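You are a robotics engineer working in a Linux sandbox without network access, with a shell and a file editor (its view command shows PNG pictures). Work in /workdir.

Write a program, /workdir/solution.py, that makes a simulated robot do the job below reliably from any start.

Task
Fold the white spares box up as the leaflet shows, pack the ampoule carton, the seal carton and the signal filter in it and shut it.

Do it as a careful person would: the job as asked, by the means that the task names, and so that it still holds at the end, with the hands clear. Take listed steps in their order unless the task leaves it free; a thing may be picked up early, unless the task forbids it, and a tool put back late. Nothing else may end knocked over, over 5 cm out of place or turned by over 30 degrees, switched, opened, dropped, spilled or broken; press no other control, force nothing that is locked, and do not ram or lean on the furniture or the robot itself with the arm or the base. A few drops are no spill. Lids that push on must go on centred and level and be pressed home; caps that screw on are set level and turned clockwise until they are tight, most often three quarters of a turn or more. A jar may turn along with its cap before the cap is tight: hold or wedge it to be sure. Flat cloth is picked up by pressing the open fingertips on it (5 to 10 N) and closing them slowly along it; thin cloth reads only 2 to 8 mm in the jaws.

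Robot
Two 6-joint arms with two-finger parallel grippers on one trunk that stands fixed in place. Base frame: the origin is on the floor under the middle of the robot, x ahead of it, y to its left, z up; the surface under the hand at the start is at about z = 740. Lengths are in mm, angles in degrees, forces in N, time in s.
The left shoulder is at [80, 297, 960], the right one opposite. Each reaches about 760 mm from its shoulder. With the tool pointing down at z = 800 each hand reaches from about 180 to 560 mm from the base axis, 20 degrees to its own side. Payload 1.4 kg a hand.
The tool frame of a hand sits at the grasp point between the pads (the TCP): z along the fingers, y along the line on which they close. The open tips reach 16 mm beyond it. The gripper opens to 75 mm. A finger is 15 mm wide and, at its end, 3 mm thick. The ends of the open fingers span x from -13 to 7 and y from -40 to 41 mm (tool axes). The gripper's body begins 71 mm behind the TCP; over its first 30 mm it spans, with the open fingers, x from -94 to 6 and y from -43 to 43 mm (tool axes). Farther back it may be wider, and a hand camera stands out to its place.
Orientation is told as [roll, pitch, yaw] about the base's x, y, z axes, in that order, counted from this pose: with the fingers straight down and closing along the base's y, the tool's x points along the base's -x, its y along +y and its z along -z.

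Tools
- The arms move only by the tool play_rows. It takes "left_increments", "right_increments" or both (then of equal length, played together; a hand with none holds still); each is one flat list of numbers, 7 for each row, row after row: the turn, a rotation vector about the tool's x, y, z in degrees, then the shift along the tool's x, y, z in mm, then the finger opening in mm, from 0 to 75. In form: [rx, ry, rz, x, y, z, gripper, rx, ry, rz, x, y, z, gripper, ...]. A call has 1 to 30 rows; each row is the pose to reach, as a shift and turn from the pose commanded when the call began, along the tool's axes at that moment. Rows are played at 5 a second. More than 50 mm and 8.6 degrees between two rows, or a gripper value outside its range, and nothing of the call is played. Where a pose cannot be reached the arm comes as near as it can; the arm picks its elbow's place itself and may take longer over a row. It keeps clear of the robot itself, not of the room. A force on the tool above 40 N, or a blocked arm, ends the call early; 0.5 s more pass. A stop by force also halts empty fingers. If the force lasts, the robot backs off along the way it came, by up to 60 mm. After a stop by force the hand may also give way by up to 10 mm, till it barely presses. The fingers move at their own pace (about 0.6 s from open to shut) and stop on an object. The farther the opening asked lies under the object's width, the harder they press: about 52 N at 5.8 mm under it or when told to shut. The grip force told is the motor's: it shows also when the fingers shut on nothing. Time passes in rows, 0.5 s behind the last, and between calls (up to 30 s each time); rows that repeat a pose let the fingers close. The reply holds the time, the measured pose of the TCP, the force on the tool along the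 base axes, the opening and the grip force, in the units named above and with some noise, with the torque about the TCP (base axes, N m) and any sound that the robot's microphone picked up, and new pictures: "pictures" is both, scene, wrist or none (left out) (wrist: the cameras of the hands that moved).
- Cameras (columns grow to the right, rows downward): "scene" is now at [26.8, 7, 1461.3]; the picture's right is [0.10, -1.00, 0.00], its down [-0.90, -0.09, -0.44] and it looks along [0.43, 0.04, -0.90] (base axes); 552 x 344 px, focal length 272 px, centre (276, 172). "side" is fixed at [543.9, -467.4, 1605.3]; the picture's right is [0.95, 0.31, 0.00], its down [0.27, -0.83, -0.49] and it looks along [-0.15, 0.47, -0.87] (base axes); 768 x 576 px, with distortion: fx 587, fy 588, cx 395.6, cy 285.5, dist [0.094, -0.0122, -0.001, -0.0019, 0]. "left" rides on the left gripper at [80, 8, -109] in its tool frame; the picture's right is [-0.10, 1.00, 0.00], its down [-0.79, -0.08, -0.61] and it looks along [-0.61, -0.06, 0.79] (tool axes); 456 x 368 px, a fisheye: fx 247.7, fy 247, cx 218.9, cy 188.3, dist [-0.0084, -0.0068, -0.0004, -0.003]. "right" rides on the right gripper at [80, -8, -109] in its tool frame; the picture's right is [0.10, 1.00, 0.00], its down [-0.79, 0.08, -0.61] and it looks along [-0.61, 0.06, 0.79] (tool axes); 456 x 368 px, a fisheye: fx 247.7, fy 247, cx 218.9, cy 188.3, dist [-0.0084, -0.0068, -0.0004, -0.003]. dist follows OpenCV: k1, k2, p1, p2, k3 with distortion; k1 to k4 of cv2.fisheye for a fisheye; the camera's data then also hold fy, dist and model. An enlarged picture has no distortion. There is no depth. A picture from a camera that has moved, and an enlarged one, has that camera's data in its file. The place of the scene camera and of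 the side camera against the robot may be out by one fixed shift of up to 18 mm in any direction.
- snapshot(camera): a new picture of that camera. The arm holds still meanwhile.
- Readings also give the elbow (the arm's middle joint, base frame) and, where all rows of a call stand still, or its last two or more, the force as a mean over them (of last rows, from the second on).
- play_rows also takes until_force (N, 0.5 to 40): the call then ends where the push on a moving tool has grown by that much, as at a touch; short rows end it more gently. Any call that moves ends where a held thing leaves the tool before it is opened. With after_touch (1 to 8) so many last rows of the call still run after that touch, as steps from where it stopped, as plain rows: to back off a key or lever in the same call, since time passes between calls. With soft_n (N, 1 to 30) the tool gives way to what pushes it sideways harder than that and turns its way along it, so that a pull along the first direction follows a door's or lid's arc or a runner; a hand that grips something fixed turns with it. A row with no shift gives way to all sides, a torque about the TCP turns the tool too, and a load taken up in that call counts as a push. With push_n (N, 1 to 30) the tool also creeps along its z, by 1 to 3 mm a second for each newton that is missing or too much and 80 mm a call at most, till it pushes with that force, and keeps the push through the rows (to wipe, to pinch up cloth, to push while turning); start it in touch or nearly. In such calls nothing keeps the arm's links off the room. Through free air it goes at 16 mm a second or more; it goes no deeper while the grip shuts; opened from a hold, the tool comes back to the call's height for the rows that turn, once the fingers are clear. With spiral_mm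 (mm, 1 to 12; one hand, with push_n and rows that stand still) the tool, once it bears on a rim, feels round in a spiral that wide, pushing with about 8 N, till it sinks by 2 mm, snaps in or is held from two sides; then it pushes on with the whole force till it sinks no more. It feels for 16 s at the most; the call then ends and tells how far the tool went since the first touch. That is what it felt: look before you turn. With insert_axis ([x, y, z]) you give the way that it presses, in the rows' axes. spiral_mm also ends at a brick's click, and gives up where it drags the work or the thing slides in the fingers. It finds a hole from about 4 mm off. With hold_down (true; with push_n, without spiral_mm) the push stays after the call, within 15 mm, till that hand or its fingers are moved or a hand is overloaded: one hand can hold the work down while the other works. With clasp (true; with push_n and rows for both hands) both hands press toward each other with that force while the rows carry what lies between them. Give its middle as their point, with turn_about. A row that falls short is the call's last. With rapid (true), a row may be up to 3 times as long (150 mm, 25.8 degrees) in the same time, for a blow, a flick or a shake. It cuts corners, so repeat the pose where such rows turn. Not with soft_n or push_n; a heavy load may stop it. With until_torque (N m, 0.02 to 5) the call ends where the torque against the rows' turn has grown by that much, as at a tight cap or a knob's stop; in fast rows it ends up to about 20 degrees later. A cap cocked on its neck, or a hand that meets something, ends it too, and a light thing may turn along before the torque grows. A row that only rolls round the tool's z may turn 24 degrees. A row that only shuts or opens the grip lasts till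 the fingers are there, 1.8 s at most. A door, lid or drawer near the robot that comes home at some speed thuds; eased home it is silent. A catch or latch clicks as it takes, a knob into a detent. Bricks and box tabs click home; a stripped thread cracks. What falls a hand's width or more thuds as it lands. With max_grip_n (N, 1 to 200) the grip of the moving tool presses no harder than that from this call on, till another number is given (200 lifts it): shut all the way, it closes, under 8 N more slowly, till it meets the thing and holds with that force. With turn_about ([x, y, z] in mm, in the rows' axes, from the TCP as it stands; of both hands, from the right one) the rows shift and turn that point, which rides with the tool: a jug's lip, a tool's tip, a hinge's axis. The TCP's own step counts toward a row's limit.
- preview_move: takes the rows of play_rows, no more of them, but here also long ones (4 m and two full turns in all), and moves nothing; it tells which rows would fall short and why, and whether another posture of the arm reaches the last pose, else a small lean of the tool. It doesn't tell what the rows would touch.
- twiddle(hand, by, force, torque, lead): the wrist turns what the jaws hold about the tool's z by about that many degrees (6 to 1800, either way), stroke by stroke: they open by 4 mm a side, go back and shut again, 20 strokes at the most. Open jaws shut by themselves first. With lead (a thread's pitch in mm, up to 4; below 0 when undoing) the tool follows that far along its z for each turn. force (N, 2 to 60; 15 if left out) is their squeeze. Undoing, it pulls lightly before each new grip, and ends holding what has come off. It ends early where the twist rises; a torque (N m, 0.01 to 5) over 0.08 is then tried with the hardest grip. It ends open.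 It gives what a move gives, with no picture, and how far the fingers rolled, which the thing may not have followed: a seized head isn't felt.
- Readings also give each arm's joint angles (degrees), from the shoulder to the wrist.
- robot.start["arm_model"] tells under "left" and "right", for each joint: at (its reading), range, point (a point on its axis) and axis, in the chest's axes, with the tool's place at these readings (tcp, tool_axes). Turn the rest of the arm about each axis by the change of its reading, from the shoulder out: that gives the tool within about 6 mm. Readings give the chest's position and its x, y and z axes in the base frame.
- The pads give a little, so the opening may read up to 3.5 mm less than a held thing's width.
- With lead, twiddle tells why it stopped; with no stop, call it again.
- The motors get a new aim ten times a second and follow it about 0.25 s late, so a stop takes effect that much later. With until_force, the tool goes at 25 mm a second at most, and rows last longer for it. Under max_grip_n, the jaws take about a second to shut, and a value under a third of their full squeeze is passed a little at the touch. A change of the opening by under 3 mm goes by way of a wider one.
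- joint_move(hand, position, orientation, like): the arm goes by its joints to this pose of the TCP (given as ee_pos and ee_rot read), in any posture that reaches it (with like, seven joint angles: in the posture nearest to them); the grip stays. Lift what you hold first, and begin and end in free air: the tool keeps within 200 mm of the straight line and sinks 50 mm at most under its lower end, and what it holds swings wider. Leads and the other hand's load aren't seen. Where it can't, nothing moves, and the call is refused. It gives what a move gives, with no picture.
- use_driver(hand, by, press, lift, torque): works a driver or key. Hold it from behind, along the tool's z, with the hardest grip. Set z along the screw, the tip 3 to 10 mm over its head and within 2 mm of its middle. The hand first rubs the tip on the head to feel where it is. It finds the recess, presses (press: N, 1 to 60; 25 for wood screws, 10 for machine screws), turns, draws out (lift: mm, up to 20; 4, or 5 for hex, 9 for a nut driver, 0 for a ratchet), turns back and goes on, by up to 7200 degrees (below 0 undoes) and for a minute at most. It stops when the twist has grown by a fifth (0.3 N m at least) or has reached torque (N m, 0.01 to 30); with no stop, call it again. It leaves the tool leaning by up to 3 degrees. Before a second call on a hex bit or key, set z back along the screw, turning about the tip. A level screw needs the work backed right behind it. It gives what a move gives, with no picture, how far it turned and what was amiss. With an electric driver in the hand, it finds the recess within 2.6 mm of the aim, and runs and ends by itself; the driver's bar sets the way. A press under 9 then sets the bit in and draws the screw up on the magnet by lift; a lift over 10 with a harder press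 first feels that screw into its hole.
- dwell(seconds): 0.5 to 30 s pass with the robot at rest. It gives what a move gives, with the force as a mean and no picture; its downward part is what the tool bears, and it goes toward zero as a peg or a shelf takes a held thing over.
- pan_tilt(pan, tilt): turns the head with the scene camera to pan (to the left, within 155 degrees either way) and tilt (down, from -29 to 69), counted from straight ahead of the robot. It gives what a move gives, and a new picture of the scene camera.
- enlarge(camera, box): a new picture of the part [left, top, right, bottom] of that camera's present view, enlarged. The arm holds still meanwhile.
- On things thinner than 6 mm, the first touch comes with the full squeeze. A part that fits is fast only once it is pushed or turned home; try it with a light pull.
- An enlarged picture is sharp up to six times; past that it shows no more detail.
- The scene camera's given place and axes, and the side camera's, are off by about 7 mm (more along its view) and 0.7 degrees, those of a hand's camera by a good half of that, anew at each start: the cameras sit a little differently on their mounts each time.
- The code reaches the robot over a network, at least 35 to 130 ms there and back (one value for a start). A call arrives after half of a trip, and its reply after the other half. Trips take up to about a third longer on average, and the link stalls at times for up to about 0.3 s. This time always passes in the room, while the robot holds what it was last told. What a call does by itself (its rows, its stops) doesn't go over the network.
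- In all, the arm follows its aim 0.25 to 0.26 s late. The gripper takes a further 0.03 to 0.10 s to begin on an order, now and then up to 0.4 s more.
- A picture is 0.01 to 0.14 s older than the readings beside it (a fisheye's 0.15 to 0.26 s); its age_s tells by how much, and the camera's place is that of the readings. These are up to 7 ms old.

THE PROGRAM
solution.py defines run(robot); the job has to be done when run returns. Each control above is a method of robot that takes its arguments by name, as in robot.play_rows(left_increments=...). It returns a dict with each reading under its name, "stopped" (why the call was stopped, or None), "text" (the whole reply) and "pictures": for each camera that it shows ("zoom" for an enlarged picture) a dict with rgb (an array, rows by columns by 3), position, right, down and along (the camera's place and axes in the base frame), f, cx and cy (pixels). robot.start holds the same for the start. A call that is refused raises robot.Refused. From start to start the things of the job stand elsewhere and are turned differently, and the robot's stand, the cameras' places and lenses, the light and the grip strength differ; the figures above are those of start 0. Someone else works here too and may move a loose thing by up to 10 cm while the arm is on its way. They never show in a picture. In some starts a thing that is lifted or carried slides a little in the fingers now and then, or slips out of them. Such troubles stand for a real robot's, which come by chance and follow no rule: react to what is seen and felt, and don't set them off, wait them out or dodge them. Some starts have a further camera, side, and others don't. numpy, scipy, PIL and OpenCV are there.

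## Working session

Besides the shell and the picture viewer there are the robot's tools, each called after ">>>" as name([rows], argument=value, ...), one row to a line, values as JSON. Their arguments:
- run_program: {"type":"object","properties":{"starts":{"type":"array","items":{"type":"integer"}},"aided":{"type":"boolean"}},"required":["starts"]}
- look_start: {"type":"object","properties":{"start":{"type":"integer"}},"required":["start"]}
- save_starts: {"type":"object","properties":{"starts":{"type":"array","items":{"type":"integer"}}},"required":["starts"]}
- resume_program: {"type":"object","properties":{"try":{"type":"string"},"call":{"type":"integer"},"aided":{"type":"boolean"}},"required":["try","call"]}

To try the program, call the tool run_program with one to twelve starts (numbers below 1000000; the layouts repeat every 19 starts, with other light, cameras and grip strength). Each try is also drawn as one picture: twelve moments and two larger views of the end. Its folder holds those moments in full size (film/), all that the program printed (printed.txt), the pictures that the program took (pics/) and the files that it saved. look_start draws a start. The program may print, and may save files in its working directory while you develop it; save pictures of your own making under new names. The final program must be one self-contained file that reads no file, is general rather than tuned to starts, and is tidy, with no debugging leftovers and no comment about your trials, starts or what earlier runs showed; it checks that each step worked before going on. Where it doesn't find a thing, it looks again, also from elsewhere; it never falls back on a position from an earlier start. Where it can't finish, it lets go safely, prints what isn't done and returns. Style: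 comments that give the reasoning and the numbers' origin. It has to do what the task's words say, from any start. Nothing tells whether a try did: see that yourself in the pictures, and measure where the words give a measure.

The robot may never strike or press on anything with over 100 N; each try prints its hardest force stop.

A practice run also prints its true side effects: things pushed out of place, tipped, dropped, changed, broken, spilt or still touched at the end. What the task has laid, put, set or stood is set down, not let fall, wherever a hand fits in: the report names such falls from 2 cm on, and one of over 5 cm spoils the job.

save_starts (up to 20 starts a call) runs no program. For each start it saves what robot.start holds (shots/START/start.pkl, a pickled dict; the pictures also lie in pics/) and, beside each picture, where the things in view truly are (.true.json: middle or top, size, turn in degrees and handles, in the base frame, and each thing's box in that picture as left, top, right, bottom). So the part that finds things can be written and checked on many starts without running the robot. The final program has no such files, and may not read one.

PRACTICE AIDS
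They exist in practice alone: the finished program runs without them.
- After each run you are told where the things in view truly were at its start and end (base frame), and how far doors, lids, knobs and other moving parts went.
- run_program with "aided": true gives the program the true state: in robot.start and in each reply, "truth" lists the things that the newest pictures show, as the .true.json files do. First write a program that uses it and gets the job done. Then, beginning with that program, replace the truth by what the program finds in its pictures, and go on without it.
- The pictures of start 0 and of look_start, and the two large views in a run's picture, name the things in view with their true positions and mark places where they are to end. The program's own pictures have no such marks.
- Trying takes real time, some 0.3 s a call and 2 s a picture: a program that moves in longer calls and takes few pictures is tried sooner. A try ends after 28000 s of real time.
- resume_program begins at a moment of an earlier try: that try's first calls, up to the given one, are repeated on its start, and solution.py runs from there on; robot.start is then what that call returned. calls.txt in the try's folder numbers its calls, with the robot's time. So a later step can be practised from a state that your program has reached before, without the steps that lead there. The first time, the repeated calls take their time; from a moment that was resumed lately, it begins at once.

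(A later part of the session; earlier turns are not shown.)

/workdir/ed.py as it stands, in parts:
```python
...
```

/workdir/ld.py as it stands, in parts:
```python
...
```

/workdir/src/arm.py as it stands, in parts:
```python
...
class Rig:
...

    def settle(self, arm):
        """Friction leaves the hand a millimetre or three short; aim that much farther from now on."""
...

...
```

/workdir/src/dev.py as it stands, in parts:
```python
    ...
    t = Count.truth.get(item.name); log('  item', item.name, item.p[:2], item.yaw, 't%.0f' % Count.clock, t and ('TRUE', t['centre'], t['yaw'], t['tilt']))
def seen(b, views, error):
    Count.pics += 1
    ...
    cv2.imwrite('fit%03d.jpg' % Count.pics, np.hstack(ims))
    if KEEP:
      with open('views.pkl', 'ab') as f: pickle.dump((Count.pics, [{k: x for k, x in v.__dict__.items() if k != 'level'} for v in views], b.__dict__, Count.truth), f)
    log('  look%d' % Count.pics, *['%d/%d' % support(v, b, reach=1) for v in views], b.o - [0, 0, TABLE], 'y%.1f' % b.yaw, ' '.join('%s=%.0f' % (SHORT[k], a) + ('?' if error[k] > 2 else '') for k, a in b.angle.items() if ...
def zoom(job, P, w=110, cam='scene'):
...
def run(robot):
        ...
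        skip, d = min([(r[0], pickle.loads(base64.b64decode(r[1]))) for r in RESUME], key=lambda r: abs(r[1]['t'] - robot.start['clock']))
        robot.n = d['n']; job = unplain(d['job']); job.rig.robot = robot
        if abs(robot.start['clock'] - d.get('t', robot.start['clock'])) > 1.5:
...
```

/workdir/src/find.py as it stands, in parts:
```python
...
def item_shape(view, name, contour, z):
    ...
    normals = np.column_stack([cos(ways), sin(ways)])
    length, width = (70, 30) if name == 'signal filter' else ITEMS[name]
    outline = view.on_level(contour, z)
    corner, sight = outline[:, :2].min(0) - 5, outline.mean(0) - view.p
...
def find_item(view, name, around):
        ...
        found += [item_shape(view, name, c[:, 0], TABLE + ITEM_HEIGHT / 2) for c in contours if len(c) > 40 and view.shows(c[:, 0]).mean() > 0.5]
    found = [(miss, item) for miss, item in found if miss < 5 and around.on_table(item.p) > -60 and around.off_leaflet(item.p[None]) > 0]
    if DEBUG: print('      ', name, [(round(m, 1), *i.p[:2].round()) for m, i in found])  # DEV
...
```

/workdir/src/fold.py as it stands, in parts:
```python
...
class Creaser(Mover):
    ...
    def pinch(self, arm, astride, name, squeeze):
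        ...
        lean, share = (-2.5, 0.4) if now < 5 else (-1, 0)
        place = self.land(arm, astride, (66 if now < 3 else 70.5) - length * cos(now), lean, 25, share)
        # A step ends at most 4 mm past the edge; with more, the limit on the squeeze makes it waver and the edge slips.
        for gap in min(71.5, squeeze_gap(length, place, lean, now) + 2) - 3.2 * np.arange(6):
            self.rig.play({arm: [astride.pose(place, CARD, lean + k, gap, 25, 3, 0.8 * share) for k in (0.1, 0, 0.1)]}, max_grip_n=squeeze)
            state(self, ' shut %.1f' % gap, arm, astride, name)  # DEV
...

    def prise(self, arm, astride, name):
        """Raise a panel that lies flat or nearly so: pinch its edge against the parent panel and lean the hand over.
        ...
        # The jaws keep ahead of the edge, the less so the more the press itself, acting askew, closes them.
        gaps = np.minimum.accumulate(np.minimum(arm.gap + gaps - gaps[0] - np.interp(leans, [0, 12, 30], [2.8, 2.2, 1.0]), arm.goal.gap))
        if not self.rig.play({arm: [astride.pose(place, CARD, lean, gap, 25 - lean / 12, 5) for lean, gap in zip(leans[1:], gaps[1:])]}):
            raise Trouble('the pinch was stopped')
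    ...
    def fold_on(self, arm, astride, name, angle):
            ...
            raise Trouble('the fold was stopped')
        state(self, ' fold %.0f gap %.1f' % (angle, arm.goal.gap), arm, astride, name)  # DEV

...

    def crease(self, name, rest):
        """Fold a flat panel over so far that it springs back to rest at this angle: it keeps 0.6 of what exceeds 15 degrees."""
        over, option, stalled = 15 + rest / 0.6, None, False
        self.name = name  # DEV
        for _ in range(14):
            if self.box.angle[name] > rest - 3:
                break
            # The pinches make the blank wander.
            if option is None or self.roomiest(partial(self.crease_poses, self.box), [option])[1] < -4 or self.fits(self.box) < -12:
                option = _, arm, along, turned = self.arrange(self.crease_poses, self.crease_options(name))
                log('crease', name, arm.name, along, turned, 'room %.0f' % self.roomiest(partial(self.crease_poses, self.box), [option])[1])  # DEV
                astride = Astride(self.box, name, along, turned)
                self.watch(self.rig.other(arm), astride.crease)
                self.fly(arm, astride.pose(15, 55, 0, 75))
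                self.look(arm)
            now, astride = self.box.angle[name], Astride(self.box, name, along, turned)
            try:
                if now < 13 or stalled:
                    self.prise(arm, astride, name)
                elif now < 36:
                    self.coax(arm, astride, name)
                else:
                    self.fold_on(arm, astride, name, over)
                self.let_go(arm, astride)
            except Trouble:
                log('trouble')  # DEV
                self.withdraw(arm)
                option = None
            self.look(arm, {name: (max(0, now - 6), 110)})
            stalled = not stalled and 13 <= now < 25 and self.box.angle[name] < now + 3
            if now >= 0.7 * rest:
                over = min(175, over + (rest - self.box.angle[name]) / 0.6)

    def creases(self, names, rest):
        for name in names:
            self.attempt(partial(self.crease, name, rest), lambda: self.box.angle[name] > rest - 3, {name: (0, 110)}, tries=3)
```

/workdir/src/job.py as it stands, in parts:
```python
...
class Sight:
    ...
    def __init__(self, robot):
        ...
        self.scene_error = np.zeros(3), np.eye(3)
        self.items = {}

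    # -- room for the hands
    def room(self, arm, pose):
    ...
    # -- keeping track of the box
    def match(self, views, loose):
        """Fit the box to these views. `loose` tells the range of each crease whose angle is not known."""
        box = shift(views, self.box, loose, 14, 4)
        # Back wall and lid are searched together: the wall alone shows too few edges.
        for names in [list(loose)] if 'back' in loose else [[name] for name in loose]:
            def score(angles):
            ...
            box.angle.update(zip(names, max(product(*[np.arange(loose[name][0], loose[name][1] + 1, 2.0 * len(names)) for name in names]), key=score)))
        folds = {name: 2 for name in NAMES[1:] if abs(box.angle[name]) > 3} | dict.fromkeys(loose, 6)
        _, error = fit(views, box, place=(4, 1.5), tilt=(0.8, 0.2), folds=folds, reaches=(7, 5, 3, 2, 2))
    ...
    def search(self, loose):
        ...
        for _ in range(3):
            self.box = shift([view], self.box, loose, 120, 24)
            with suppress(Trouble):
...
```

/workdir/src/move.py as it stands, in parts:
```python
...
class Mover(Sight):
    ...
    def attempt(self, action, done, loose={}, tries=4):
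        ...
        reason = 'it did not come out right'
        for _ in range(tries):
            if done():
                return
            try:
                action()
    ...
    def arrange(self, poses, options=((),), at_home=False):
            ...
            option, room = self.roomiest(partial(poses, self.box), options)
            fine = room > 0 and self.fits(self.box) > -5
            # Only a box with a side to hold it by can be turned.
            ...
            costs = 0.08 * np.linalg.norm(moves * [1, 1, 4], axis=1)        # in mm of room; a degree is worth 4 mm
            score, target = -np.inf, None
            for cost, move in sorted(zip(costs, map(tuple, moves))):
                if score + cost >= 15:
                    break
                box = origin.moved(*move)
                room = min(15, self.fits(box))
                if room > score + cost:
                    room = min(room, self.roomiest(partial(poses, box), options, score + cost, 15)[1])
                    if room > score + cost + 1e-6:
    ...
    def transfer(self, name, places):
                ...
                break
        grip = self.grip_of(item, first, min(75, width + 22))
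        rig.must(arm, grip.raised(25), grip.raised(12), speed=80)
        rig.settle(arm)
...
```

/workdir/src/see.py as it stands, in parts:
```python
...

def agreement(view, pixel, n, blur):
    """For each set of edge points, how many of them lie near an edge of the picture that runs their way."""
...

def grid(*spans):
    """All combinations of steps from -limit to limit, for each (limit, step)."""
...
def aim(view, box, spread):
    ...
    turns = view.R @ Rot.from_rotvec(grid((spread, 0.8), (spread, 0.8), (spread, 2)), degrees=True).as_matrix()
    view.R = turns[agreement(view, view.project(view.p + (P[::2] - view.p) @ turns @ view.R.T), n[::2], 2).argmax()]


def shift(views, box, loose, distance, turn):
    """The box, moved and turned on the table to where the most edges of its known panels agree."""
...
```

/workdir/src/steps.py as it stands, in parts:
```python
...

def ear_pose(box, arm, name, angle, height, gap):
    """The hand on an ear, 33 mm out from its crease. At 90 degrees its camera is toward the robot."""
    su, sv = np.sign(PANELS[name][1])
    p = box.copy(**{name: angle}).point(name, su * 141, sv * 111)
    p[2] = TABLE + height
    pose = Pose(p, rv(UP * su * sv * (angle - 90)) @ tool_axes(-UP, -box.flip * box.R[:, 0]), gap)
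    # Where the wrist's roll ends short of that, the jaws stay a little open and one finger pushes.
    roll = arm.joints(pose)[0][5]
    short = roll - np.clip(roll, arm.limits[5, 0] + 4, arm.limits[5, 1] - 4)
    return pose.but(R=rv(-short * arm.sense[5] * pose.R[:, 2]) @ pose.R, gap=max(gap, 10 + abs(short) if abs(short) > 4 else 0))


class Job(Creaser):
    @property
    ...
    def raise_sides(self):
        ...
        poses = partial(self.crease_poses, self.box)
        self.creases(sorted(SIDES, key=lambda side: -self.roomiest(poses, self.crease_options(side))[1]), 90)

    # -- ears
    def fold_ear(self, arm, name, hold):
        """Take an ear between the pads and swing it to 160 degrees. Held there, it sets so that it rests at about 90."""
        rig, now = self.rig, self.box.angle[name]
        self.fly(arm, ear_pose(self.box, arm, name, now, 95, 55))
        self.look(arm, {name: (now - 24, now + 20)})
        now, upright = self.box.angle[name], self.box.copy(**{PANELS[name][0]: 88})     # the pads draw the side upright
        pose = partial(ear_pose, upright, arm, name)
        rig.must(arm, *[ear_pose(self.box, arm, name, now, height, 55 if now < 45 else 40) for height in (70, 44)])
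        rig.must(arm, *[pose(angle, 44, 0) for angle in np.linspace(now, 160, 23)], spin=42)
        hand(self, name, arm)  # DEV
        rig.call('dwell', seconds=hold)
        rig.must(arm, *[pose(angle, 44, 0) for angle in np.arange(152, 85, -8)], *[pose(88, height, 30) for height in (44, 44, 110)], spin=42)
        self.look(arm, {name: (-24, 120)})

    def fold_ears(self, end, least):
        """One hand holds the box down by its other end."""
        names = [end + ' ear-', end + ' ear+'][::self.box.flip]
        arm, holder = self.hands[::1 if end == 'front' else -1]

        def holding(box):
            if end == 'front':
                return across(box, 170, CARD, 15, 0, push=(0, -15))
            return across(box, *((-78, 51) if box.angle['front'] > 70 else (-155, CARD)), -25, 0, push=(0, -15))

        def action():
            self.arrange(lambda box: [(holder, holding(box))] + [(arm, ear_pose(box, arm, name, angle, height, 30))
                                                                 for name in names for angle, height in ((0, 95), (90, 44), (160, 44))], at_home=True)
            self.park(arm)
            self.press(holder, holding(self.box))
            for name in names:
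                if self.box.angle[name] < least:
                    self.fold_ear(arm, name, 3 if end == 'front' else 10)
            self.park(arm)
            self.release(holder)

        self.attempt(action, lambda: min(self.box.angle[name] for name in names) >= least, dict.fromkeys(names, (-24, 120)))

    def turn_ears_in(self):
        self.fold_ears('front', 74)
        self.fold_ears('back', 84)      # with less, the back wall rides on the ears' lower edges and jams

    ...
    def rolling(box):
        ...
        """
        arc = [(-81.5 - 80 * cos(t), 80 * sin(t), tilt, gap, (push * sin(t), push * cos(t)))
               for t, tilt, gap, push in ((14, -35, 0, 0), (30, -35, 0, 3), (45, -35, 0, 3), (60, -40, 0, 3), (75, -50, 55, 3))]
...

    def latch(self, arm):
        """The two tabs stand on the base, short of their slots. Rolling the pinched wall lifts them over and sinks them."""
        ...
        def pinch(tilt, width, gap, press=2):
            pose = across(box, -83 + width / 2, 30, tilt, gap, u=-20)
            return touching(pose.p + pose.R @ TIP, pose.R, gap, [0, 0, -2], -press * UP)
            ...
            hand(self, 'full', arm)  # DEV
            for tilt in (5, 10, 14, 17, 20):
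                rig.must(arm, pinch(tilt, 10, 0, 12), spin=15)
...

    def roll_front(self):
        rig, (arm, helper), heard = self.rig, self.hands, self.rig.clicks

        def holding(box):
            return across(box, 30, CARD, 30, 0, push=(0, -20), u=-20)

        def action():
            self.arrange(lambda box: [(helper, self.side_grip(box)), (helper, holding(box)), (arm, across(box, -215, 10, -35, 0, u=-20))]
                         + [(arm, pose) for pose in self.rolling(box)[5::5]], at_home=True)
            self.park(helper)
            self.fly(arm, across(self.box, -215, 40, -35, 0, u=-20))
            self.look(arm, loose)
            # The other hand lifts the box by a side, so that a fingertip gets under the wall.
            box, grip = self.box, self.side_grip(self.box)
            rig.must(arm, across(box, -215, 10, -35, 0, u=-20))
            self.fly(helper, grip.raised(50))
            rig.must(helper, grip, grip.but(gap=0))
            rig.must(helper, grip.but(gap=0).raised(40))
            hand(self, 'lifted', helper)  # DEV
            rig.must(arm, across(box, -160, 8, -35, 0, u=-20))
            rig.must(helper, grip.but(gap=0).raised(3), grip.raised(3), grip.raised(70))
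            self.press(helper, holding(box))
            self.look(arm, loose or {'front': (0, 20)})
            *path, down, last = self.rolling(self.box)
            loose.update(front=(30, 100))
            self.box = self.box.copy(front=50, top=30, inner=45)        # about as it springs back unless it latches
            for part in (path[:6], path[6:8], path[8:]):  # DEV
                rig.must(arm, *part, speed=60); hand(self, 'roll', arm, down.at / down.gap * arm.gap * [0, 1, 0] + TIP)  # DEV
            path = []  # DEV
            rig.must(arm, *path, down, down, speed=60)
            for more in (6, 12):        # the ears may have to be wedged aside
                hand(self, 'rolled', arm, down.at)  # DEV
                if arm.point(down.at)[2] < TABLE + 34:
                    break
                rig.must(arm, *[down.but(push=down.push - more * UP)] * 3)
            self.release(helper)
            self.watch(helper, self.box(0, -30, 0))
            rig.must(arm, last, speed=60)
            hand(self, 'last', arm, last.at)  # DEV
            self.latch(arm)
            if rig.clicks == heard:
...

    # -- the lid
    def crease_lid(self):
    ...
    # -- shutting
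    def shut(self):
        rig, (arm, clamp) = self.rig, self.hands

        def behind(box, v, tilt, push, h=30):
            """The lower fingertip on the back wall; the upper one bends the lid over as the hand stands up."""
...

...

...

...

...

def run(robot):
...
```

```bash
cd /workdir; cp -r src old/src_056; cat > e1.py <<'E'
from ed import sub
import re
s=open('src/see.py').read()
a=s.index('def agreement('); b=s.index('def grid(')
s=s[:a]+'''def slopes(view, blur):
    """For each pixel the way to the dark: a unit vector at a clear edge, a shorter one elsewhere."""
    smooth = cv2.GaussianBlur(view.level, (0, 0), blur)
    fall = -np.dstack([cv2.Sobel(smooth, cv2.CV_32F, 1, 0), cv2.Sobel(smooth, cv2.CV_32F, 0, 1)]) / 8
    fall *= (view.hidden == 0)[..., None] / np.maximum(np.linalg.norm(fall, axis=2, keepdims=True), 0.08 / blur)
    fall[[0, -1]] = fall[:, [0, -1]] = 0
    return fall


def agreement(fall, pixel, n):
    """For each set of edge points, how many of them lie near an edge of the picture that runs their way."""
    return (np.sum(sample(fall, pixel) * n, -1).clip(0) ** 2).sum(1)


'''+s[b:]
s=s.replace("agreement(view, view.project(view.p + (P[::2] - view.p) @ turns @ view.R.T), n[::2], 2)","agreement(slopes(view, 2), view.project(view.p + (P[::2] - view.p) @ turns @ view.R.T), n[::2])")
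s=s[:s.index('def shift(')]+'''def likeliest(views, box, loose, distance, turn):
    """The box, moved and turned on the table and folded at its loose creases so that the most edges agree: the start for fit.

    `loose` tells the range of each crease whose angle is not known.
    """
    step = max(2.5, distance / 20)
    moves = grid((distance, step), (distance, step), (turn, max(1.25, turn / 8)))
    falls = [slopes(view, max(1, 0.4 * step * view.f[0] / np.linalg.norm(view.p - box.o))) for view in views]

    def scores(trial, panels, moves):
        total, turns = np.zeros(len(moves)), Rot.from_rotvec(moves[:, 2:] * UP, degrees=True).as_matrix().transpose(0, 2, 1)
        for view, fall in zip(views, falls):
            _, P, _, n, _ = visible_edges(view, trial, panels)
            stride = 1 + len(P) * len(moves) // 1000000       # that many take half a second
            if len(P):      # an edge that should show and does not counts against the trial
                moved = box.o + (P[::stride] - box.o) @ turns + moves[:, None] * [1, 1, 0]
                total += stride * agreement(fall, view.project(moved), n[::stride]) - 0.35 * len(P)
        return total

    total = scores(box, ~moving_with(loose), moves) - 8 * np.linalg.norm(moves / [distance, distance, turn], axis=1)
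    # A panel that stands can look like a flat one of a box that lies elsewhere, so each angle is tried at many places.
    best = np.argsort(-total)[:40 if 'back' in loose else 250]
    moves, total, choices = moves[best], total[best], []
    # Back wall and lid are searched together: the wall alone shows too few edges.
    for names in [list(loose)] if 'back' in loose else [[name] for name in loose]:
        angles = [dict(zip(names, values)) for values in product(*[np.arange(loose[name][0], loose[name][1] + 1, 3.0) for name in names])]
        table = np.array([scores(box.copy(**trial), moving_with(names), moves) for trial in angles])
        total += table.max(0)
        choices.append([angles[k] for k in table.argmax(0)])
    found = box.moved(*moves[total.argmax()])
    for choice in choices:
        found.angle.update(choice[total.argmax()])
    return found
'''
open('src/see.py','w').write(s)

s=open('src/job.py').read()
a=s.index('    def match('); b=s.index("        folds = {name: 2")
s=s[:a]+'''    def match(self, views, loose):
        """Fit the box to these views. It may have slid by 3 cm under the hands."""
        keep(self, views, loose)  # DEV
        box = likeliest(views, self.box, loose, 32, 6)
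'''+s[b:]
s=s.replace("self.box = shift([view], self.box, loose, 120, 24)","self.box = likeliest([view], self.box, loose, 120, 24)")
s=s.replace("        self.items = {}\n","        self.items = {}\n        self.wary = 0       # more room (mm) that the hands ask for after a step has gone wrong\n")
open('src/job.py','w').write(s)

sub('dev','''    if KEEP:
      with open('views.pkl', 'ab') as f: pickle.dump((Count.pics, [{k: x for k, x in v.__dict__.items() if k != 'level'} for v in views], b.__dict__, Count.truth), f)
''','')
sub('dev','def seen(','''def keep(job, views, loose):
    with open('views.pkl', 'ab') as f:
        pickle.dump((Count.pics + 1, job.rig.robot.n, [{**{k: x for k, x in v.__dict__.items() if k not in ('level', 'rgb', 'hidden')}, 'hidden': cv2.imencode('.png', v.hidden)[1]} for v in views], job.box.__dict__, dict(loose), {k: Count.truth[v]['now'] for k, v in LONG.items() if v in Count.truth}, Count.truth.get('white spares box')), f)
def seen(''')
sub('dev',"job = unplain(d['job']); job.rig.robot = robot","job = unplain(d['job']); job.rig.robot = robot; job.wary = 0")

# items
sub('find','''    length, width = (70, 30) if name == 'signal filter' else ITEMS[name]
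    outline = view.on_level(contour, z)''','''    # A carton's label leaves only a thin rim of its colour, which may show with breaks.
    (length, width), contour = ((70, 30), contour) if name == 'signal filter' else (ITEMS[name], cv2.convexHull(contour)[:, 0])
    outline = view.on_level(contour, z)''')
sub('find','''    found = [(miss, item) for miss, item in found if miss < 5 and around.on_table(item.p) > -60 and around.off_leaflet(item.p[None]) > 0]''',
'''    # The robot's platform is as black as the filter, so the item's middle must lie well clear of what is hidden.
    found = [(miss, item) for miss, item in found if miss < 5 and around.on_table(item.p) > -60 and around.off_leaflet(item.p[None]) > 0
             and view.shows(view.project(item.p + 8 * grid((1, 1), (1, 1), (0, 1)))).all()]''')

# attempt / arrange
sub('move','''        for _ in range(tries):
            if done():
                return
            try:''','''        for failures in range(tries):
            if done():
                return
            self.wary = min(8 * failures, 16)
            try:''')
sub('move',"fine = room > 0 and","fine = room > self.wary and")
sub('move','''            score, target = -np.inf, None
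''','''            score, target, enough = -np.inf, None, 15 + self.wary
''')
sub('move',"if score + cost >= 15:","if score + cost >= enough:")
sub('move',"room = min(15, self.fits(box))","room = min(enough, self.fits(box) + self.wary)")
sub('move',"options, score + cost, 15)[1])","options, score + cost, enough)[1])")

# pinch
sub('fold','''        place = self.land(arm, astride, (66 if now < 3 else 70.5) - length * cos(now), lean, 25, share)
        # A step ends at most 4 mm past the edge; with more, the limit on the squeeze makes it waver and the edge slips.
''','''        place = self.land(arm, astride, (67.5 if now < 3 else 70.5) - length * cos(now), lean, 26, share)
        # A step ends at most 4 mm past the edge; with more, the limit on the squeeze makes it waver and the edge slips.
        # The outer fingertip sticks to the table as if it had met the edge; twisting the hand a little frees it.
        twists = (6, 0, -6, 0) if share else (0.1, -0.1, 0)
''')
sub('fold',"astride.pose(place, CARD, lean + k, gap, 25, 3, 0.8 * share) for k in (0.1, 0, 0.1)]}","astride.pose(place, CARD, lean, gap, 26, 3, 0.8 * share, twist=t) for t in twists]}")
sub('fold',"def prise(self, arm, astride, name):","def prise(self, arm, astride, name, firmness):")
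sub('fold',"- np.interp(leans, [0, 12, 30], [2.8, 2.2, 1.0]), arm.goal.gap))","- firmness * np.interp(leans, [0, 12, 30], [2.8, 2.2, 1]), arm.goal.gap))")
sub('fold',"gap, 25 - lean / 12, 5)","gap, 28 - lean / 5, 5)")
sub('fold','''        state(self, ' fold %.0f gap''','''        if name in SIDES:       # their ears keep them from being folded far, but a crease also sets with time
            rig.call('dwell', seconds=12)
        state(self, ' fold %.0f gap''')
s=open('src/fold.py').read()
s=s[:s.index('    def crease(self')]+'''    def crease(self, name, rest):
        """Fold a flat panel over so far that it springs back to rest at this angle: it keeps 0.6 of what exceeds 15 degrees."""
        over, options, option, idle = 15 + rest / 0.6, self.crease_options(name), None, 0
        self.name = name  # DEV
        for _ in range(20):
            if self.box.angle[name] > rest - 3:
                break
            # The pinches make the blank wander.
            if option is None or self.roomiest(partial(self.crease_poses, self.box), [option])[1] < -4 or self.fits(self.box) < -12:
                option = _, arm, along, turned = self.arrange(self.crease_poses, options)
                log('crease', name, arm.name, along, turned, 'room %.0f' % self.roomiest(partial(self.crease_poses, self.box), [option])[1])  # DEV
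                astride = Astride(self.box, name, along, turned)
                self.watch(self.rig.other(arm), astride.crease)
                self.fly(arm, astride.pose(15, 55, 0, 75))
                self.look(arm)
            now, astride = self.box.angle[name], Astride(self.box, name, along, turned)
            try:
                # Where a try brought nothing, the next goes another way about it.
                if now < (8 if idle % 2 else 13) or 13 <= now < 25 and idle % 2:
                    self.prise(arm, astride, name, (1, 0.65, 1.3)[idle % 3])
                elif now < 36:
                    self.coax(arm, astride, name)
                else:
                    self.fold_on(arm, astride, name, over)
                self.let_go(arm, astride)
            except Trouble:
                log('trouble')  # DEV
                self.withdraw(arm)
                option = None
            self.look(arm, {name: (0, 110)})
            idle = idle + 1 if self.box.angle[name] < min(now + 2.5, 36) else 0
            if idle % 4 == 3 and len(options) > 2:
                options, option = [other for other in options if other[1:] != (arm, along, turned)], None
            if now >= 0.7 * rest:
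                over = min(165 if name in SIDES else 175, over + (rest - self.box.angle[name]) / 0.6)

    def creases(self, names, rest):
        for name in names:
            self.attempt(partial(self.crease, name, rest), lambda: self.box.angle[name] > rest - 3, {name: (0, 110)}, tries=3)
'''
open('src/fold.py','w').write(s)
sub('steps',"self.crease_options(side))[1]), 90)","self.crease_options(side))[1]), 88)")

# ears
s=open('src/steps.py').read()
a=s.index('def ear_pose('); b=s.index('class Job(')
s=s[:a]+'''def ear_pose(box, arm, name, angle, height, gap):
    """The hand on an ear, 33 mm out from its crease. At 90 degrees its camera is toward the robot."""
    su, sv = np.sign(PANELS[name][1])
    p = box.copy(**{name: angle}).point(name, su * 141, sv * 111)
    p[2] = TABLE + height
    pose = Pose(p, rv(UP * su * sv * (angle - 90)) @ tool_axes(-UP, -box.flip * box.R[:, 0]), gap)
    # The wrist's roll may not reach to where the swing begins. There the jaws stay a little open and one finger pushes.
    roll = arm.joints(pose)[0][5]
    short = (roll - np.clip(roll, arm.limits[5, 0] + 4, arm.limits[5, 1] - 4)) * (angle < 90)
    return pose.but(R=rv(-short * arm.sense[5] * pose.R[:, 2]) @ pose.R, gap=max(gap, 10 + abs(short) if abs(short) > 4 else 0))


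'''+s[b:]
a=s.index('    def fold_ear(self'); b=s.index('    def turn_ears_in(')
s=s[:a]+'''    def fold_ear(self, arm, name, hold):
        """Take an ear between the pads and swing it to 160 degrees. Held there, it sets so that it rests at about 90."""
        rig, now = self.rig, self.box.angle[name]
        pose = partial(ear_pose, self.box.copy(**{PANELS[name][0]: 88}), arm, name)     # the pads draw the side upright
        rig.must(arm, *[ear_pose(self.box, arm, name, now, height, 55 if now < 45 else 40) for height in (95, 70, 44)])
        rig.must(arm, *[pose(angle, 44, 0) for angle in np.linspace(now, 160, 23)], spin=42)
        hand(self, name, arm)  # DEV
        rig.call('dwell', seconds=hold)
        rig.must(arm, *[pose(angle, 44, 0) for angle in np.arange(152, 85, -8)], *[pose(88, height, 30) for height in (44, 44, 110)], spin=42)

    def fold_ears(self, end, least):
        """One hand holds the box down by its other end. An ear counts as in only if the hand's camera has seen it so."""
        names = [end + ' ear-', end + ' ear+'][::self.box.flip]
        arm, holder = self.hands[::1 if end == 'front' else -1]
        loose = dict.fromkeys([name for name in names if self.box.angle[name] < least], (-36, 120))

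        def holding(box):
            if end == 'front':
                return across(box, 170, CARD, 15, 0, push=(0, -15))
            return across(box, *((-78, 51) if box.angle['front'] > 70 else (-155, CARD)), -25, 0, push=(0, -15))

        def action():
            self.arrange(lambda box: [(holder, holding(box))] + [(arm, ear_pose(box, arm, name, angle, height, 30))
                                                                 for name in loose for angle, height in ((0, 95), (90, 44), (158, 44))], at_home=True)
            self.park(arm)
            self.press(holder, holding(self.box))
            for name in list(loose):
                self.fly(arm, ear_pose(self.box, arm, name, self.box.angle[name], 95, 55))
                self.look(arm, {name: loose[name]})
                if self.box.angle[name] < least:
                    self.fold_ear(arm, name, 3 if end == 'front' else 10)
                    self.look(arm, {name: loose[name]})
                if self.box.angle[name] >= least:
                    del loose[name]
            self.park(arm)
            self.release(holder)

        self.attempt(action, lambda: not loose, loose, tries=5)

'''+s[b:]
open('src/steps.py','w').write(s)
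E
python3 e1.py; grep -n "arc = \|over = \|(-81\|(-48, 28" -A1 old/exp_044.py | head -12; grep -n "filter" runs/056_start2/log.txt | tail -12 | cut -c1-130
```

```text
60:    arc=lambda t,g,r=80,F=3: pose(-81.5-r*cos(t),r*sin(t),-35,g,F*np.array([0,sin(t),cos(t)]))
61:    step('under',arc(14,0,F=0),arc(30,0),arc(45,0),arc(60,0,F=3),arc(75,75,80,3),pose(-81,85,-35,75,(0,4,0)),pose(-62,76,-32,75,(0,3,-3)),pose(-48,60,-28,60,(0,1,-5)),
62-         pose(-44,44,-24,45,(0,0,-6)),pose(-48,28,-8,38,(0,0,-5)),pose(-53,14,10,32,(0,0,-3)))
425:grip signal filter l t1435 [-113.4  587.5   22.4] F [ 0.7 -2.3 15.8] g 0.4 38.5 fe-=90 fw=90 top=79 iw=100 | 346 -56 741 y-1 t
426:TROUBLE the signal filter was missed fe-=90 fw=90 top=79 iw=100 | 346 -56 741 y-1 t0
428:  item signal filter [247.6 530.9] 142.0 t1447 ('TRUE', [236.0, 534.0, 750.0], -34.0, 0)
429:  item signal filter [249.8 533.8] 154.0 t1450 ('TRUE', [236.0, 534.0, 750.0], -34.0, 0)
430:grip signal filter l t1456 [-114.8  590.7   22.5] F [ 1.  -2.3 14.7] g 0.1 11.1 fe-=90 fw=90 top=79 iw=100 | 346 -56 741 y-1 t
431:TROUBLE the signal filter was missed fe-=90 fw=90 top=79 iw=100 | 346 -56 741 y-1 t0
433:  item signal filter [247.2 536.2] 142.0 t1468 ('TRUE', [236.0, 538.0, 750.0], -35.0, 0)
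434:  item signal filter [248.8 538.2] 153.0 t1472 ('TRUE', [236.0, 538.0, 750.0], -35.0, 0)
435:grip signal filter l t1476 [-115.3  593.7    2.9] F [ 0.1 -0.6  1. ] g 29.3 30.8 fe-=90 fw=90 top=79 iw=100 | 346 -56 741 y-1 
436:down signal filter l t1484 [ 5.6 37.9  6.3] F [ 0.5  0.1 -0.3] g 29.3 30.8 s-=89 s+=89 fe-=90 fe+=90 be-=92 be+=89 fw=90 top=7
437:  item signal filter [361.  -21.5] 1.0 t1487 ('TRUE', [349.0, -15.0, 753.0], -1.0, 0)
440:  item signal filter [361.5 -17. ] 179.0 t1491 ('TRUE', [349.0, -15.0, 753.0], -1.0, 0)
```

```bash
cd /workdir; cat > e1.py <<'E'
from ed import sub
sub('move',"        grip = self.grip_of(item, first, min(75, width + 22))\n","""        free = all(apart(item.outline(48 - width / 2), thing) > 0 for thing in self.others(name)) and not self.packed(item)
        grip = self.grip_of(item, first, 75 if free else width + 22)
""")
s=open('src/steps.py').read()
a=s.index("        arc = [(-81.5 - 80"); b=s.index("    def latch(")
s=s[:a]+'''        arc = [(-81.5 - 80 * cos(t), 80 * sin(t), -35, gap, (push * sin(t), push * cos(t)))
               for t, gap, push in ((14, 0, 0), (30, 0, 3), (45, 0, 3), (60, 0, 3), (75, 75, 3))]
        over = [(-81, 85, -35, 75, (4, 0)), (-62, 77, -32, 75, (4, -3)), (-47, 61, -28, 60, (2, -5)), (-43, 44, -24, 45, (0, -6)),
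                (-48, 28, -8, 38, (0, -5)), (-53, 14, 10, 32, (0, -3))]
        if box.angle['front'] > 25:     # it has been rolled before and is curled: the following finger has to set it up
            arc, over[:3] = [(-125, 60, -50, 60, (0, 0))], [(-100, 68, -50, 60, (0, 0)), (-46, 68, -50, 60, (6, 0)), (-44, 58, -38, 52, (4, -4))]
        return [across(box, v, h, tilt, gap, 1 + 3 / max(gap, 3), push, -20) for v, h, tilt, gap, push in arc + over]

'''+s[b:]
s=s.replace("pose = across(box, -83 + width / 2, 30, tilt, gap, u=-20)","pose = across(box, -83 + width / 2, 33, tilt, gap, u=-20)")
s=s.replace("for tilt in (5, 10, 14, 17, 20):","for tilt in (5, 10, 14, 17, 19):")
a=s.index("    def roll_front("); b=s.index("    # -- the lid")
s=s[:a]+'''    def roll_front(self):
        rig, (arm, helper), heard = self.rig, self.hands, self.rig.clicks

        def holding(box):
            return across(box, 46, CARD, 40, 0, push=(0, -20), u=-25)

        def action():
            self.arrange(lambda box: [(helper, self.side_grip(box)), (helper, holding(box)), (arm, across(box, -215, 10, -35, 0, u=-20))]
                         + [(arm, pose) for pose in self.rolling(box)[-6::5]], at_home=True)
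            self.park(helper)
            self.fly(arm, across(self.box, -215, 40, -35, 0, u=-20))
            self.look(arm, loose)
            if self.box.angle['front'] <= 25:       # the other hand lifts the box by a side, so that a fingertip gets under the wall
                box, grip = self.box, self.side_grip(self.box)
                rig.must(arm, across(box, -215, 10, -35, 0, u=-20))
                self.fly(helper, grip.raised(50))
                rig.must(helper, grip, grip.but(gap=0))
                rig.must(helper, grip.but(gap=0).raised(40))
                hand(self, 'lifted', helper)  # DEV
                rig.must(arm, across(box, -160, 8, -35, 0, u=-20))
                rig.must(helper, grip.but(gap=0).raised(3), grip.raised(3), grip.raised(70))
            self.press(helper, holding(self.box))
            self.look(arm, loose or {'front': (0, 20)})
            *path, down, last = self.rolling(self.box)
            loose.update(front=(0, 100), top=(0, 90), inner=(0, 120))
            self.box = self.box.copy(front=50, top=30, inner=60)        # about as it springs back unless it latches
            for part in (path[:-3], path[-3:-1], path[-1:]):  # DEV
                rig.must(arm, *part, speed=60); hand(self, 'roll', arm, down.at / down.gap * arm.gap * [0, 1, 0] + TIP)  # DEV
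            path = []  # DEV
            rig.must(arm, *path, down, down, speed=60)
            for more in (6, 12):        # the ears may have to be wedged aside
                hand(self, 'rolled', arm, down.at)  # DEV
                if arm.point(down.at)[2] < TABLE + 34:
                    break
                rig.must(arm, *[down.but(push=down.push - more * UP)] * 3)
            rig.must(arm, last, speed=60)
            hand(self, 'last', arm, last.at)  # DEV
            self.latch(arm)
            self.release(helper)
            if rig.clicks == heard:
                raise Trouble('the tabs did not click home')
            self.watch(helper, self.box(0, -30, 0))
            self.box = self.box.copy(front=90, top=82, inner=98)
            self.look(arm, {'front': (0, 100)})

        loose = {}
        self.attempt(action, lambda: rig.clicks > heard and self.box.angle['front'] > 84, loose, tries=5)
        self.box = self.box.copy(top=82, inner=98)

'''.replace("loose.update(front=(0, 100), top=(0, 90), inner=(0, 120))","loose.update(front=(30, 100))")+s[b:]
a=s.index("    def shut(self)"); b=s.index("def run(robot)")
s=s[:a]+'''    def shut(self):
        """One hand takes the back wall and the lid's rear end between its fingers, the other tucks the flap in."""
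        rig, (arm, clamp) = self.rig, self.hands

        def behind(box, v, tilt, push=0, press=0):
            """The lower fingertip on the back wall; the upper one bends the lid over as the hand stands up."""
            pose = across(box, v, 36, tilt, 75, 1, (-push, -press))
            return pose.but(at=(box(0, v - 75 * cos(tilt), 36) - pose.p) @ pose.R)       # where the two fingers' forces meet

        def before(box, v, push=0):
            return across(box, v, 35, -65, 0, push=(push, 0))

        def tucking(box, v, h, push=(0, 0)):
            """The upper fingertip on the flap; the lower one meets the front wall when the flap is in far enough."""
            return across(box, v, h, -66, 42, 1, push)

        def on_lid(box, h, push=0):
            return across(box, -60, h, -35, 0, push=(0, -push))

        def action():
            self.arrange(lambda box: [(clamp, behind(box, 280, 60)), (clamp, behind(box, 83, 20, 15, 7)), (arm, before(box, -140)),
                                      (arm, tucking(box, -66, 56, (15, -4))), (arm, on_lid(box, 51, 10))], at_home=True)
            self.park(clamp)
            self.fly(arm, before(self.box, -150 + min(0, self.box.local(self.box.edges())[:, 1].min() + 83)))
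            self.look(arm, lid_loose)
            box = self.box
            self.fly(clamp, behind(box, max(box.local(box.edges())[:, 1].max() + 70, 160), 60))
            rig.together({clamp: behind(box, min(200, box.local(clamp.goal.p)[1]), 60), arm: before(box, -84)}, 100)
            for v, tilt, push, press in ((130, 60, 2, 0), (100, 60, 5, 1), (83, 58, 10, 2), (83, 42, 8, 4)):
                rig.together({clamp: behind(box, v, tilt, push, press), arm: before(box, -83, push)}, 50)
            rig.insist({clamp: behind(box, 83, 32, 2, 5), arm: before(box, -83, 2)})
            hand(self, 'clamped', clamp, clamp.goal.at)  # DEV
            rig.must(arm, before(box, -140))
            self.box = box.copy(back=90, lid=68)
            self.look(arm, {'lid': (46, 90)})
            box = self.box
            _, v, h = box.local(box.point('flap', 0, 283))
            rig.must(arm, tucking(box, -135, h + 10), tucking(box, v - 33, h + 5), speed=80)
            rig.settle(arm)
            # The finger swings the flap in on an arc of 31 mm. Then lid and finger go down together, till the flap's end is
            # 10 mm inside the front wall: the clamp's tilts of 28 and 22 degrees leave the lid 17 and 11 degrees open.
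            for push, *finger in ((2, v - 27, h - 16, (2, -4)), (7, v - 16, h - 25, (7, -3))):
                rig.together({clamp: behind(box, 83, 32, push, 6), arm: tucking(box, *finger)}, 30)
            for tilt, height in ((32, 80), (28, 68), (22, 57)):
                rig.insist({clamp: behind(box, 83, tilt, 15, 7), arm: tucking(box, -66, height, (15, -2))})
                hand(self, 'tuck', arm, [0, box.flip * 21, 16]); log('   clamp', box.local(clamp.point(clamp.goal.at)), clamp.force @ box.R, clamp.trim, arm.trim)  # DEV
            rig.together({clamp: behind(box, 83, 20, 3, 6), arm: tucking(box, -70, 58, (3, 0))}, 30)
            arm.trim = np.zeros(3)
            rig.must(arm, tucking(box, -100, 62), tucking(box, -100, 120), on_lid(box, 110))
            hand(self, 'off', arm)  # DEV
            rig.must(arm, on_lid(box, 70, 2), speed=60)
            rig.insist({arm: on_lid(box, 51.5, 4)})
            hand(self, 'pressed', arm)  # DEV
            rig.call('dwell', seconds=15)       # the creases set
            clamp.trim = np.zeros(3)
            drawn = clamp.goal.but(p=clamp.goal.p - 25 * clamp.goal.R[:, 2])
            rig.must(clamp, drawn.raised(0), drawn.raised(80))
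            arm.trim = np.zeros(3)
            rig.must(arm, on_lid(box, 56), on_lid(box, 90), speed=30)
            rig.must(arm, before(box, -170).raised(60))
            self.watch(clamp, box(0, 0, 0))
            rig.call('dwell', seconds=5)
            self.look(arm, lid_loose)

        lid_loose = {'back': (34, 91), 'lid': (8, 96)}
        self.attempt(action, lambda: self.box.angle['back'] > 84 and self.box.angle['back'] + self.box.angle['lid'] > 177, lid_loose, tries=5)


'''+s[b:]
open('src/steps.py','w').write(s)
sub('arm','''    def settle(self, arm):''','''    def insist(self, goals):
        """The same, and then lower the aims till the hands are as low as they should be, with up to 14 N more."""
        for _ in range(5):
            self.together(goals, 30)
            high = {arm: (arm.point(pose.at) - pose.p - pose.R @ pose.at)[2] for arm, pose in goals.items()}
            if max(high.values()) < 2.5:
                break
            for arm in goals:
                arm.trim[2] = max(arm.trim[2] - np.clip(high[arm], -4, 10), -30)

    def settle(self, arm):''')
# the flap stands inside the front wall once the lid is down
sub('see',"def likeliest(","def likeliest(")
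E
python3 e1.py; cat > t.py <<'E'
exec(open('ld.py').read())
for st in (28,16,2,13,19):
    job=unplain(pickle.load(open('runs/056_start%d/mark_turn_ears_in.pkl'%st,'rb'))['job'])
    f=job.box.flip; out=[]
    for dy,yaw in ((0,0),(40,0),(0,-7.5),(0,7.5)):
        box=Box(HOME[0],f*(HOME[1]+dy),90-90*f+f*yaw,job.box.angle)
        row=[]
        for end,arm in zip(('front','back'),job.hands):
            for n in [end+' ear-',end+' ear+'][::f]:
                row.append(int(min(job.room(arm,ear_pose(box,arm,n,a,h,30)) for a,h in ((0,95),(90,44),(158,44)))))
        out.append(row)
    print(st,*out)
E
python3 t.py
```

```text
28 [17, 88, 17, 12] [14, 73, 15, 34] [13, 69, 13, -1] [34, 84, 20, 26]
16 [20, 43, 19, 25] [13, 42, 17, 39] [14, 55, 15, 12] [47, 33, 20, 9]
2 [29, 9, 15, -3] [12, 7, 14, 0] [14, 22, 12, -21] [45, 0, 19, 11]
13 [12, 82, 17, 9] [14, 67, 15, 31] [16, 62, 13, -3] [37, 72, 21, 24]
19 [14, 75, 18, 30] [14, 67, 17, 52] [16, 68, 14, 15] [40, 65, 23, 21]
```

```bash
cd /workdir; X='fe-|fe\+' W=190 ./l4 56 28 turn_ears_in | grep -v resync | sed -n 1,24p
```

```text
MARK turn_ears_in 599 872
arrange () fine False fits -9 target [375 -70.] 0 score 14
move_box right ['side+', -20, -1] room 30
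 look59 [344 -63 -0] y-3 s-=84 s+=100 TRUE s-=84 s+=83 be+=-1 | 333 -66 y-3
 look60 [375 -67 0 ] y0 s-=83 s+=92 TRUE s-=84 s+=83 be+=-1 | 361 -69 y0
 look61 [374 -69 0] y0 s-=82 s+=87 TRUE s-=84 be-=-7 be+=-1 | 361 -69 y0
front ear- r t909 [-94 -45 28] F [-3 1 1] g 2 59 s-=90 be-=-7 be+=-1 fw=1 bw=-4 lid=3 | 359 -69 743 y0 t1
 look62 [372 -69 0] y-0 s-=84 s+=84 TRUE s-=86 be-=-7 be+=-1 fw=1 bw=-1 | 359 -70 y0
 look63 [372 -69 0] y-0 s-=84 s+=84 TRUE s+=83 be-=-7 be+=-1 fw=1 bw=-1 | 359 -70 y0
front ear+ r t931 [ 73 -53 29] F [-0 -3 2] g 2 59 s+=87 be-=-7 be+=-1 | 353 -69 y-3
 look64 [365 -67 0] y-2 s-=84 s+=84 TRUE s+=84 be-=-7 be+=-1 | 353 -69 y-3
arrange () fine False fits -0 target [375 -25.] 0 score 11
move_box left ['side-', 20, 1] room 26
 look65 [363 -69 0] y-2 s-=86 s+=84 TRUE s-=86 s+=84 be-=-7 | 352 -69 y-3
 look66 [369 -31 -0 ] y-1 s-=86 s+=84 TRUE s-=86 s+=83 be-=-7 | 357 -31 y-2
 look67 [368 -29 -0] y-1 s-=85 be-=-6 s+=84 TRUE s-=86 s+=83 be-=-7 | 357 -31 y-2
back ear- l t983 [-95 42 22] F [-2 -0 0] g 1 59 s-=90 s+=83 be-=161 fw=-4 top=1 iw=2 bw=1 | 353 -31 743 y-1 t1
 look68 [366 -29 0] y-0 s-=85 be-=93 s+=84 TRUE s-=86 be-=94 be+=-1 fw=-2 | 353 -31 y-1
 look69 [365 -30 0] y-0 s-=85 be-=94 s+=84 TRUE s+=83 be-=94 be+=-1 fw=-2 | 353 -31 y-1
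back ear+ l t1011 [42 64 25] F [-0 1 3] g 3 59 s+=78 be-=94 be+=125 bw=-1 | 326 -42 y12 t1
 look70 [353 -40 0] y7 s-=85 be-=94 s+=77 be+=76 TRUE s+=76 be-=94 be+=76 | 340 -40 y7
arrange () fine False fits -31 target [375 -25.] 0 score 11
move_box left ['side-', -20, 1] room 24
 look71 [349 -40 0] y7 s-=86 be-=93 s+=77 be+=76 TRUE s-=86 s+=76 be-=94 be+=76 | 340 -39 y7
```

```bash
cd /workdir; cat > t.py <<'E'
exec(open('ld.py').read())
job=unplain(pickle.load(open('runs/056_start28/mark_turn_ears_in.pkl','rb'))['job'])
box=Box(365,-30,0,job.box.angle).copy(**{'side+':88}); arm=job.rig.arms[0]
for a in (0,45,90,125,160):
    p=ear_pose(box,arm,'back ear+',a,44,0); q,sp=arm.joints(p); print(a,box.local(p.p),q,round(sp),p.gap,round(job.room(arm,p)))
print(arm.limits.T)
E
python3 t.py; grep -n "" runs/056_start28/calls.txt | sed -n 668,680p | cut -c1-200
```

```text
0 [102.88 111.    44.  ] [ 32.31  58.16  62.9   61.76  87.67 -59.58] 48 0 38
45 [ 79.56 101.33  44.  ] [ 31.5   59.52  60.28  63.05  87.6  -15.39] 43 0 33
90 [69.9 78.  44. ] [30.52 59.17 60.97 62.71 87.52 28.64] 44 0 34
125 [75.86 59.07 44.  ] [30.   57.83 63.57 61.43 87.48 63.11] 49 0 39
160 [91.6  46.99 44.  ] [29.9  56.12 66.86 59.82 87.47 98.01] 56 0 46
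[[-148.  -88.    2.  -88.    2. -118.]
 [ 173.  118.  175.   88.  178.  118.]]
668:668 982.7 s play_rows
669:669 993.3 s dwell
670:670 996.9 s play_rows
671:671 997.9 s dwell
672:672 998.0 s snapshot
673:673 998.1 s snapshot
674:674 998.1 s enlarge
675:675 1002.7 s play_rows
676:676 1003.8 s dwell
677:677 1003.8 s snapshot
678:678 1003.9 s snapshot
679:679 1004.0 s enlarge
680:680 1006.0 s play_rows
```

```bash
cd /workdir; grep -h "^\(front\|back\) ear" runs/056_start{16,2,13,19}/log.txt | sed -E 's/ (s[+-]|fw|top|iw|bw|lid)=[-0-9]+//g; s/ +/ /g' | cut -c1-140; ls runs/056_start28/ runs/056_start28/film | tr '\n' ' ' | sed 's/fit[0-9]*.jpg //g'
```

```text
front ear- r t810 [-88.1 -41.8 28.8] F [3.7 4.5 0.1] g 2.0 58.0 fe-=159 be+=-4 | 352 -66 742 y-1 t0
front ear+ r t832 [ 74.3 -51.1 29.7] F [-6.6 -5. 1.8] g 2.9 58.2 fe+=147 be+=-4 | 350 -65 742 y-2 t0
back ear- l t866 [-94.6 41.8 24. ] F [ 1.1 -4.3 1. ] g 1.9 58.5 fe-=91 fe+=84 be-=161 | 345 -64 742 y0 t1
back ear+ l t895 [44.5 65.6 25.9] F [-5.2 5.7 5.2] g 4.1 58.6 fe-=91 fe+=84 be-=93 be+=128 | 322 -74 742 y10 t0
back ear+ l t955 [68.1 51.7 22.6] F [-0.6 1.4 1.6] g 2.6 57.9 fe-=90 fe+=84 be-=93 be+=143 | 344 -68 741 y5 t0
front ear- r t819 [-88.2 -42.9 27.9] F [3.5 4.2 0. ] g 2.1 52.1 fe-=160 be-=-8 be+=-9 | 328 -67 742 y0 t0
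front ear+ r t842 [ 77.4 -51. 30.3] F [-2.1 -2.3 4. ] g 2.7 52.6 fe+=144 be-=-8 be+=-9 | 326 -67 741 y-1 t0
back ear- l t876 [-92. 44.4 25. ] F [-1.2 -0.7 0.3] g 2.3 51.9 fe-=91 fe+=82 be-=160 | 322 -67 743 y0 t1
back ear+ l t905 [78.4 48.4 30. ] F [-2.4 3. 2.9] g 2.4 52.1 fe-=91 fe+=82 be-=93 be+=149 | 320 -66 742 y1 t0
front ear- r t584 [-95.1 -45.8 28.5] F [-2.7 -0.2 1.6] g 2.3 52.9 fe-=160 be-=-12 be+=-4 | 359 -75 742 y-1 t0
front ear+ r t607 [ 72.4 -52.4 30. ] F [ 0.9 -2.3 2.3] g 3.1 53.0 fe+=141 be-=-12 be+=-4 | 353 -72 741 y-4 t0
back ear- l t662 [-93.7 41.9 27.2] F [ 0.8 -4.1 1.7] g 2.1 53.0 fe-=92 fe+=81 be-=161 | 352 -46 743 y1 t1
back ear+ l t692 [60.1 57.2 29. ] F [2.2 1.2 3.6] g 3.6 52.8 fe-=91 fe+=81 be-=93 be+=134 | 336 -54 742 y8 t0
back ear+ l t753 [71.3 56.8 25.7] F [-1.8 1.1 0.4] g 2.8 53.1 fe-=91 fe+=81 be-=93 be+=144 | 343 -51 742 y5 t1
front ear- l t558 [-86.7 -47.1 32.8] F [ 0.1 -1.4 3.7] g 2.1 52.3 fe-=153 be-=-5 be+=-16 | 327 58 741 y-173 t0
back ear+ r t610 [91.1 43. 31.3] F [-1.5 -6.7 -0. ] g 2.1 52.0 fe-=88 fe+=-16 be+=160 | 353 66 744 y180 t2
back ear- r t639 [-74.8 53.3 30.1] F [3.7 5.5 1.9] g 2.8 52.5 fe-=88 fe+=-16 be-=147 be+=94 | 348 67 742 y178 t0
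runs/056_start28/: calls.txt film film.png log.txt mark_prepare.pkl mark_raise_sides.pkl mark_turn_ears_in.pkl pics printed.txt solution.py  runs/056_start28/film: 00_0s.png 01_40s.png 02_85s.png 03_124s.png 04_199s.png 05_324s.png 06_448s.png 07_588s.png 08_725s.png 09_876s.png 10_1082s.png 11_1233s.png 
```

```bash
cd /workdir; cat > e1.py <<'E'
from ed import sub
sub('steps','''    """The hand on an ear, 33 mm out from its crease. At 90 degrees its camera is toward the robot."""''',
'''    """The hand on an ear; at 90 degrees its camera is toward the robot.

    It holds the ear 43 mm out and by its upper edge only, or the finger's broad side would jam between ear and side.
    """''')
sub('steps',"su * 141, sv * 111)","su * 141, sv * 121)")
s=open('src/steps.py').read()
s=s.replace("for height in (95, 70, 44)])","for height in (95, 72, 50)])").replace("pose(angle, 44, 0) for angle in np.linspace(now, 160, 23)","pose(angle, 50, 0) for angle in np.linspace(now, 158, 24)")
s=s.replace("pose(angle, 44, 0) for angle in np.arange(152, 85, -8)], *[pose(88, height, 30) for height in (44, 44, 110)]","pose(angle, 50, 0) for angle in np.arange(150, 85, -8)], *[pose(86, height, 30) for height in (50, 50, 110)]")
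s=s.replace("((0, 95), (90, 44), (158, 44))","((0, 95), (90, 50), (158, 50))").replace("swing it to 160 degrees","swing it to 158 degrees").replace("3 if end == 'front' else 10)","5 if end == 'front' else 10)")
s=s.replace('''            rig.call('dwell', seconds=5)
            self.look(arm, lid_loose)''','''            rig.call('dwell', seconds=5)
            self.box.angle['flap'] = 88
            self.look(arm, lid_loose)''')
s=s.replace('''        def action():
            self.arrange(lambda box: [(clamp, behind(box, 280''','''        def action():
            self.box.angle['flap'] = min(self.box.angle['flap'], 66)      # where it springs back to if it was not tucked in
            self.arrange(lambda box: [(clamp, behind(box, 280''')
open('src/steps.py','w').write(s)
E
python3 e1.py
./mk QUIET=1; cat > t.py <<'E'
exec(open('ld.py').read())
import json
job=unplain(pickle.load(open('runs/056_start3/mark_raise_sides.pkl','rb'))['job'])
for f in ['runs/056_start3/pics/112_right','runs/056_start3/pics/133_right']:
    j=json.load(open(f+'.json')); j['rgb']=cv2.imread(f+'.png')[...,::-1]; v=View(j); print(find_item(v,'seal carton',job.around))
j=json.load(open('runs/056_start3/pics/102_scene.json')); j['rgb']=cv2.imread('runs/056_start3/pics/102_scene.png')[...,::-1]; v=View(j); v.p=v.p+job.scene_error[0]; v.R=job.scene_error[1]@v.R; v.hide(PLATFORM,4)
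for loose,d,t in (({},32,6),({'side+':(0,110)},32,6),({},120,24),({'back':(0,80),'lid':(-4,40)},32,6)):
    t0=time.time(); b=likeliest([v],job.box.moved(d*.7,-d*.5,t*.6),loose,d,t); print(b.o,b.yaw,{k:b.angle[k] for k in loose},time.time()-t0)
print(job.box.o,job.box.yaw)
E
python3 t.py
```

```text
Item(name='seal carton', p=array([ 271.04, -178.24,  750.  ]), yaw=np.float64(40.0))
Item(name='seal carton', p=array([ 352.61, -383.65,  750.  ]), yaw=np.float64(92.0))
[282.68  53.44 740.  ] -1.1851767849000625 {} 0.12518739700317383
[282.68  53.44 740.  ] -1.1851767849000625 {'side+': np.float64(3.0)} 0.2922708988189697
[285.28  54.44 740.  ] -1.6351767849000665 {} 0.09264421463012695
[282.68  53.44 740.  ] -1.1851767849000625 {'back': np.float64(0.0), 'lid': np.float64(2.0)} 2.651094913482666
[285.28  54.44 740.04] -1.0351767849000624
```

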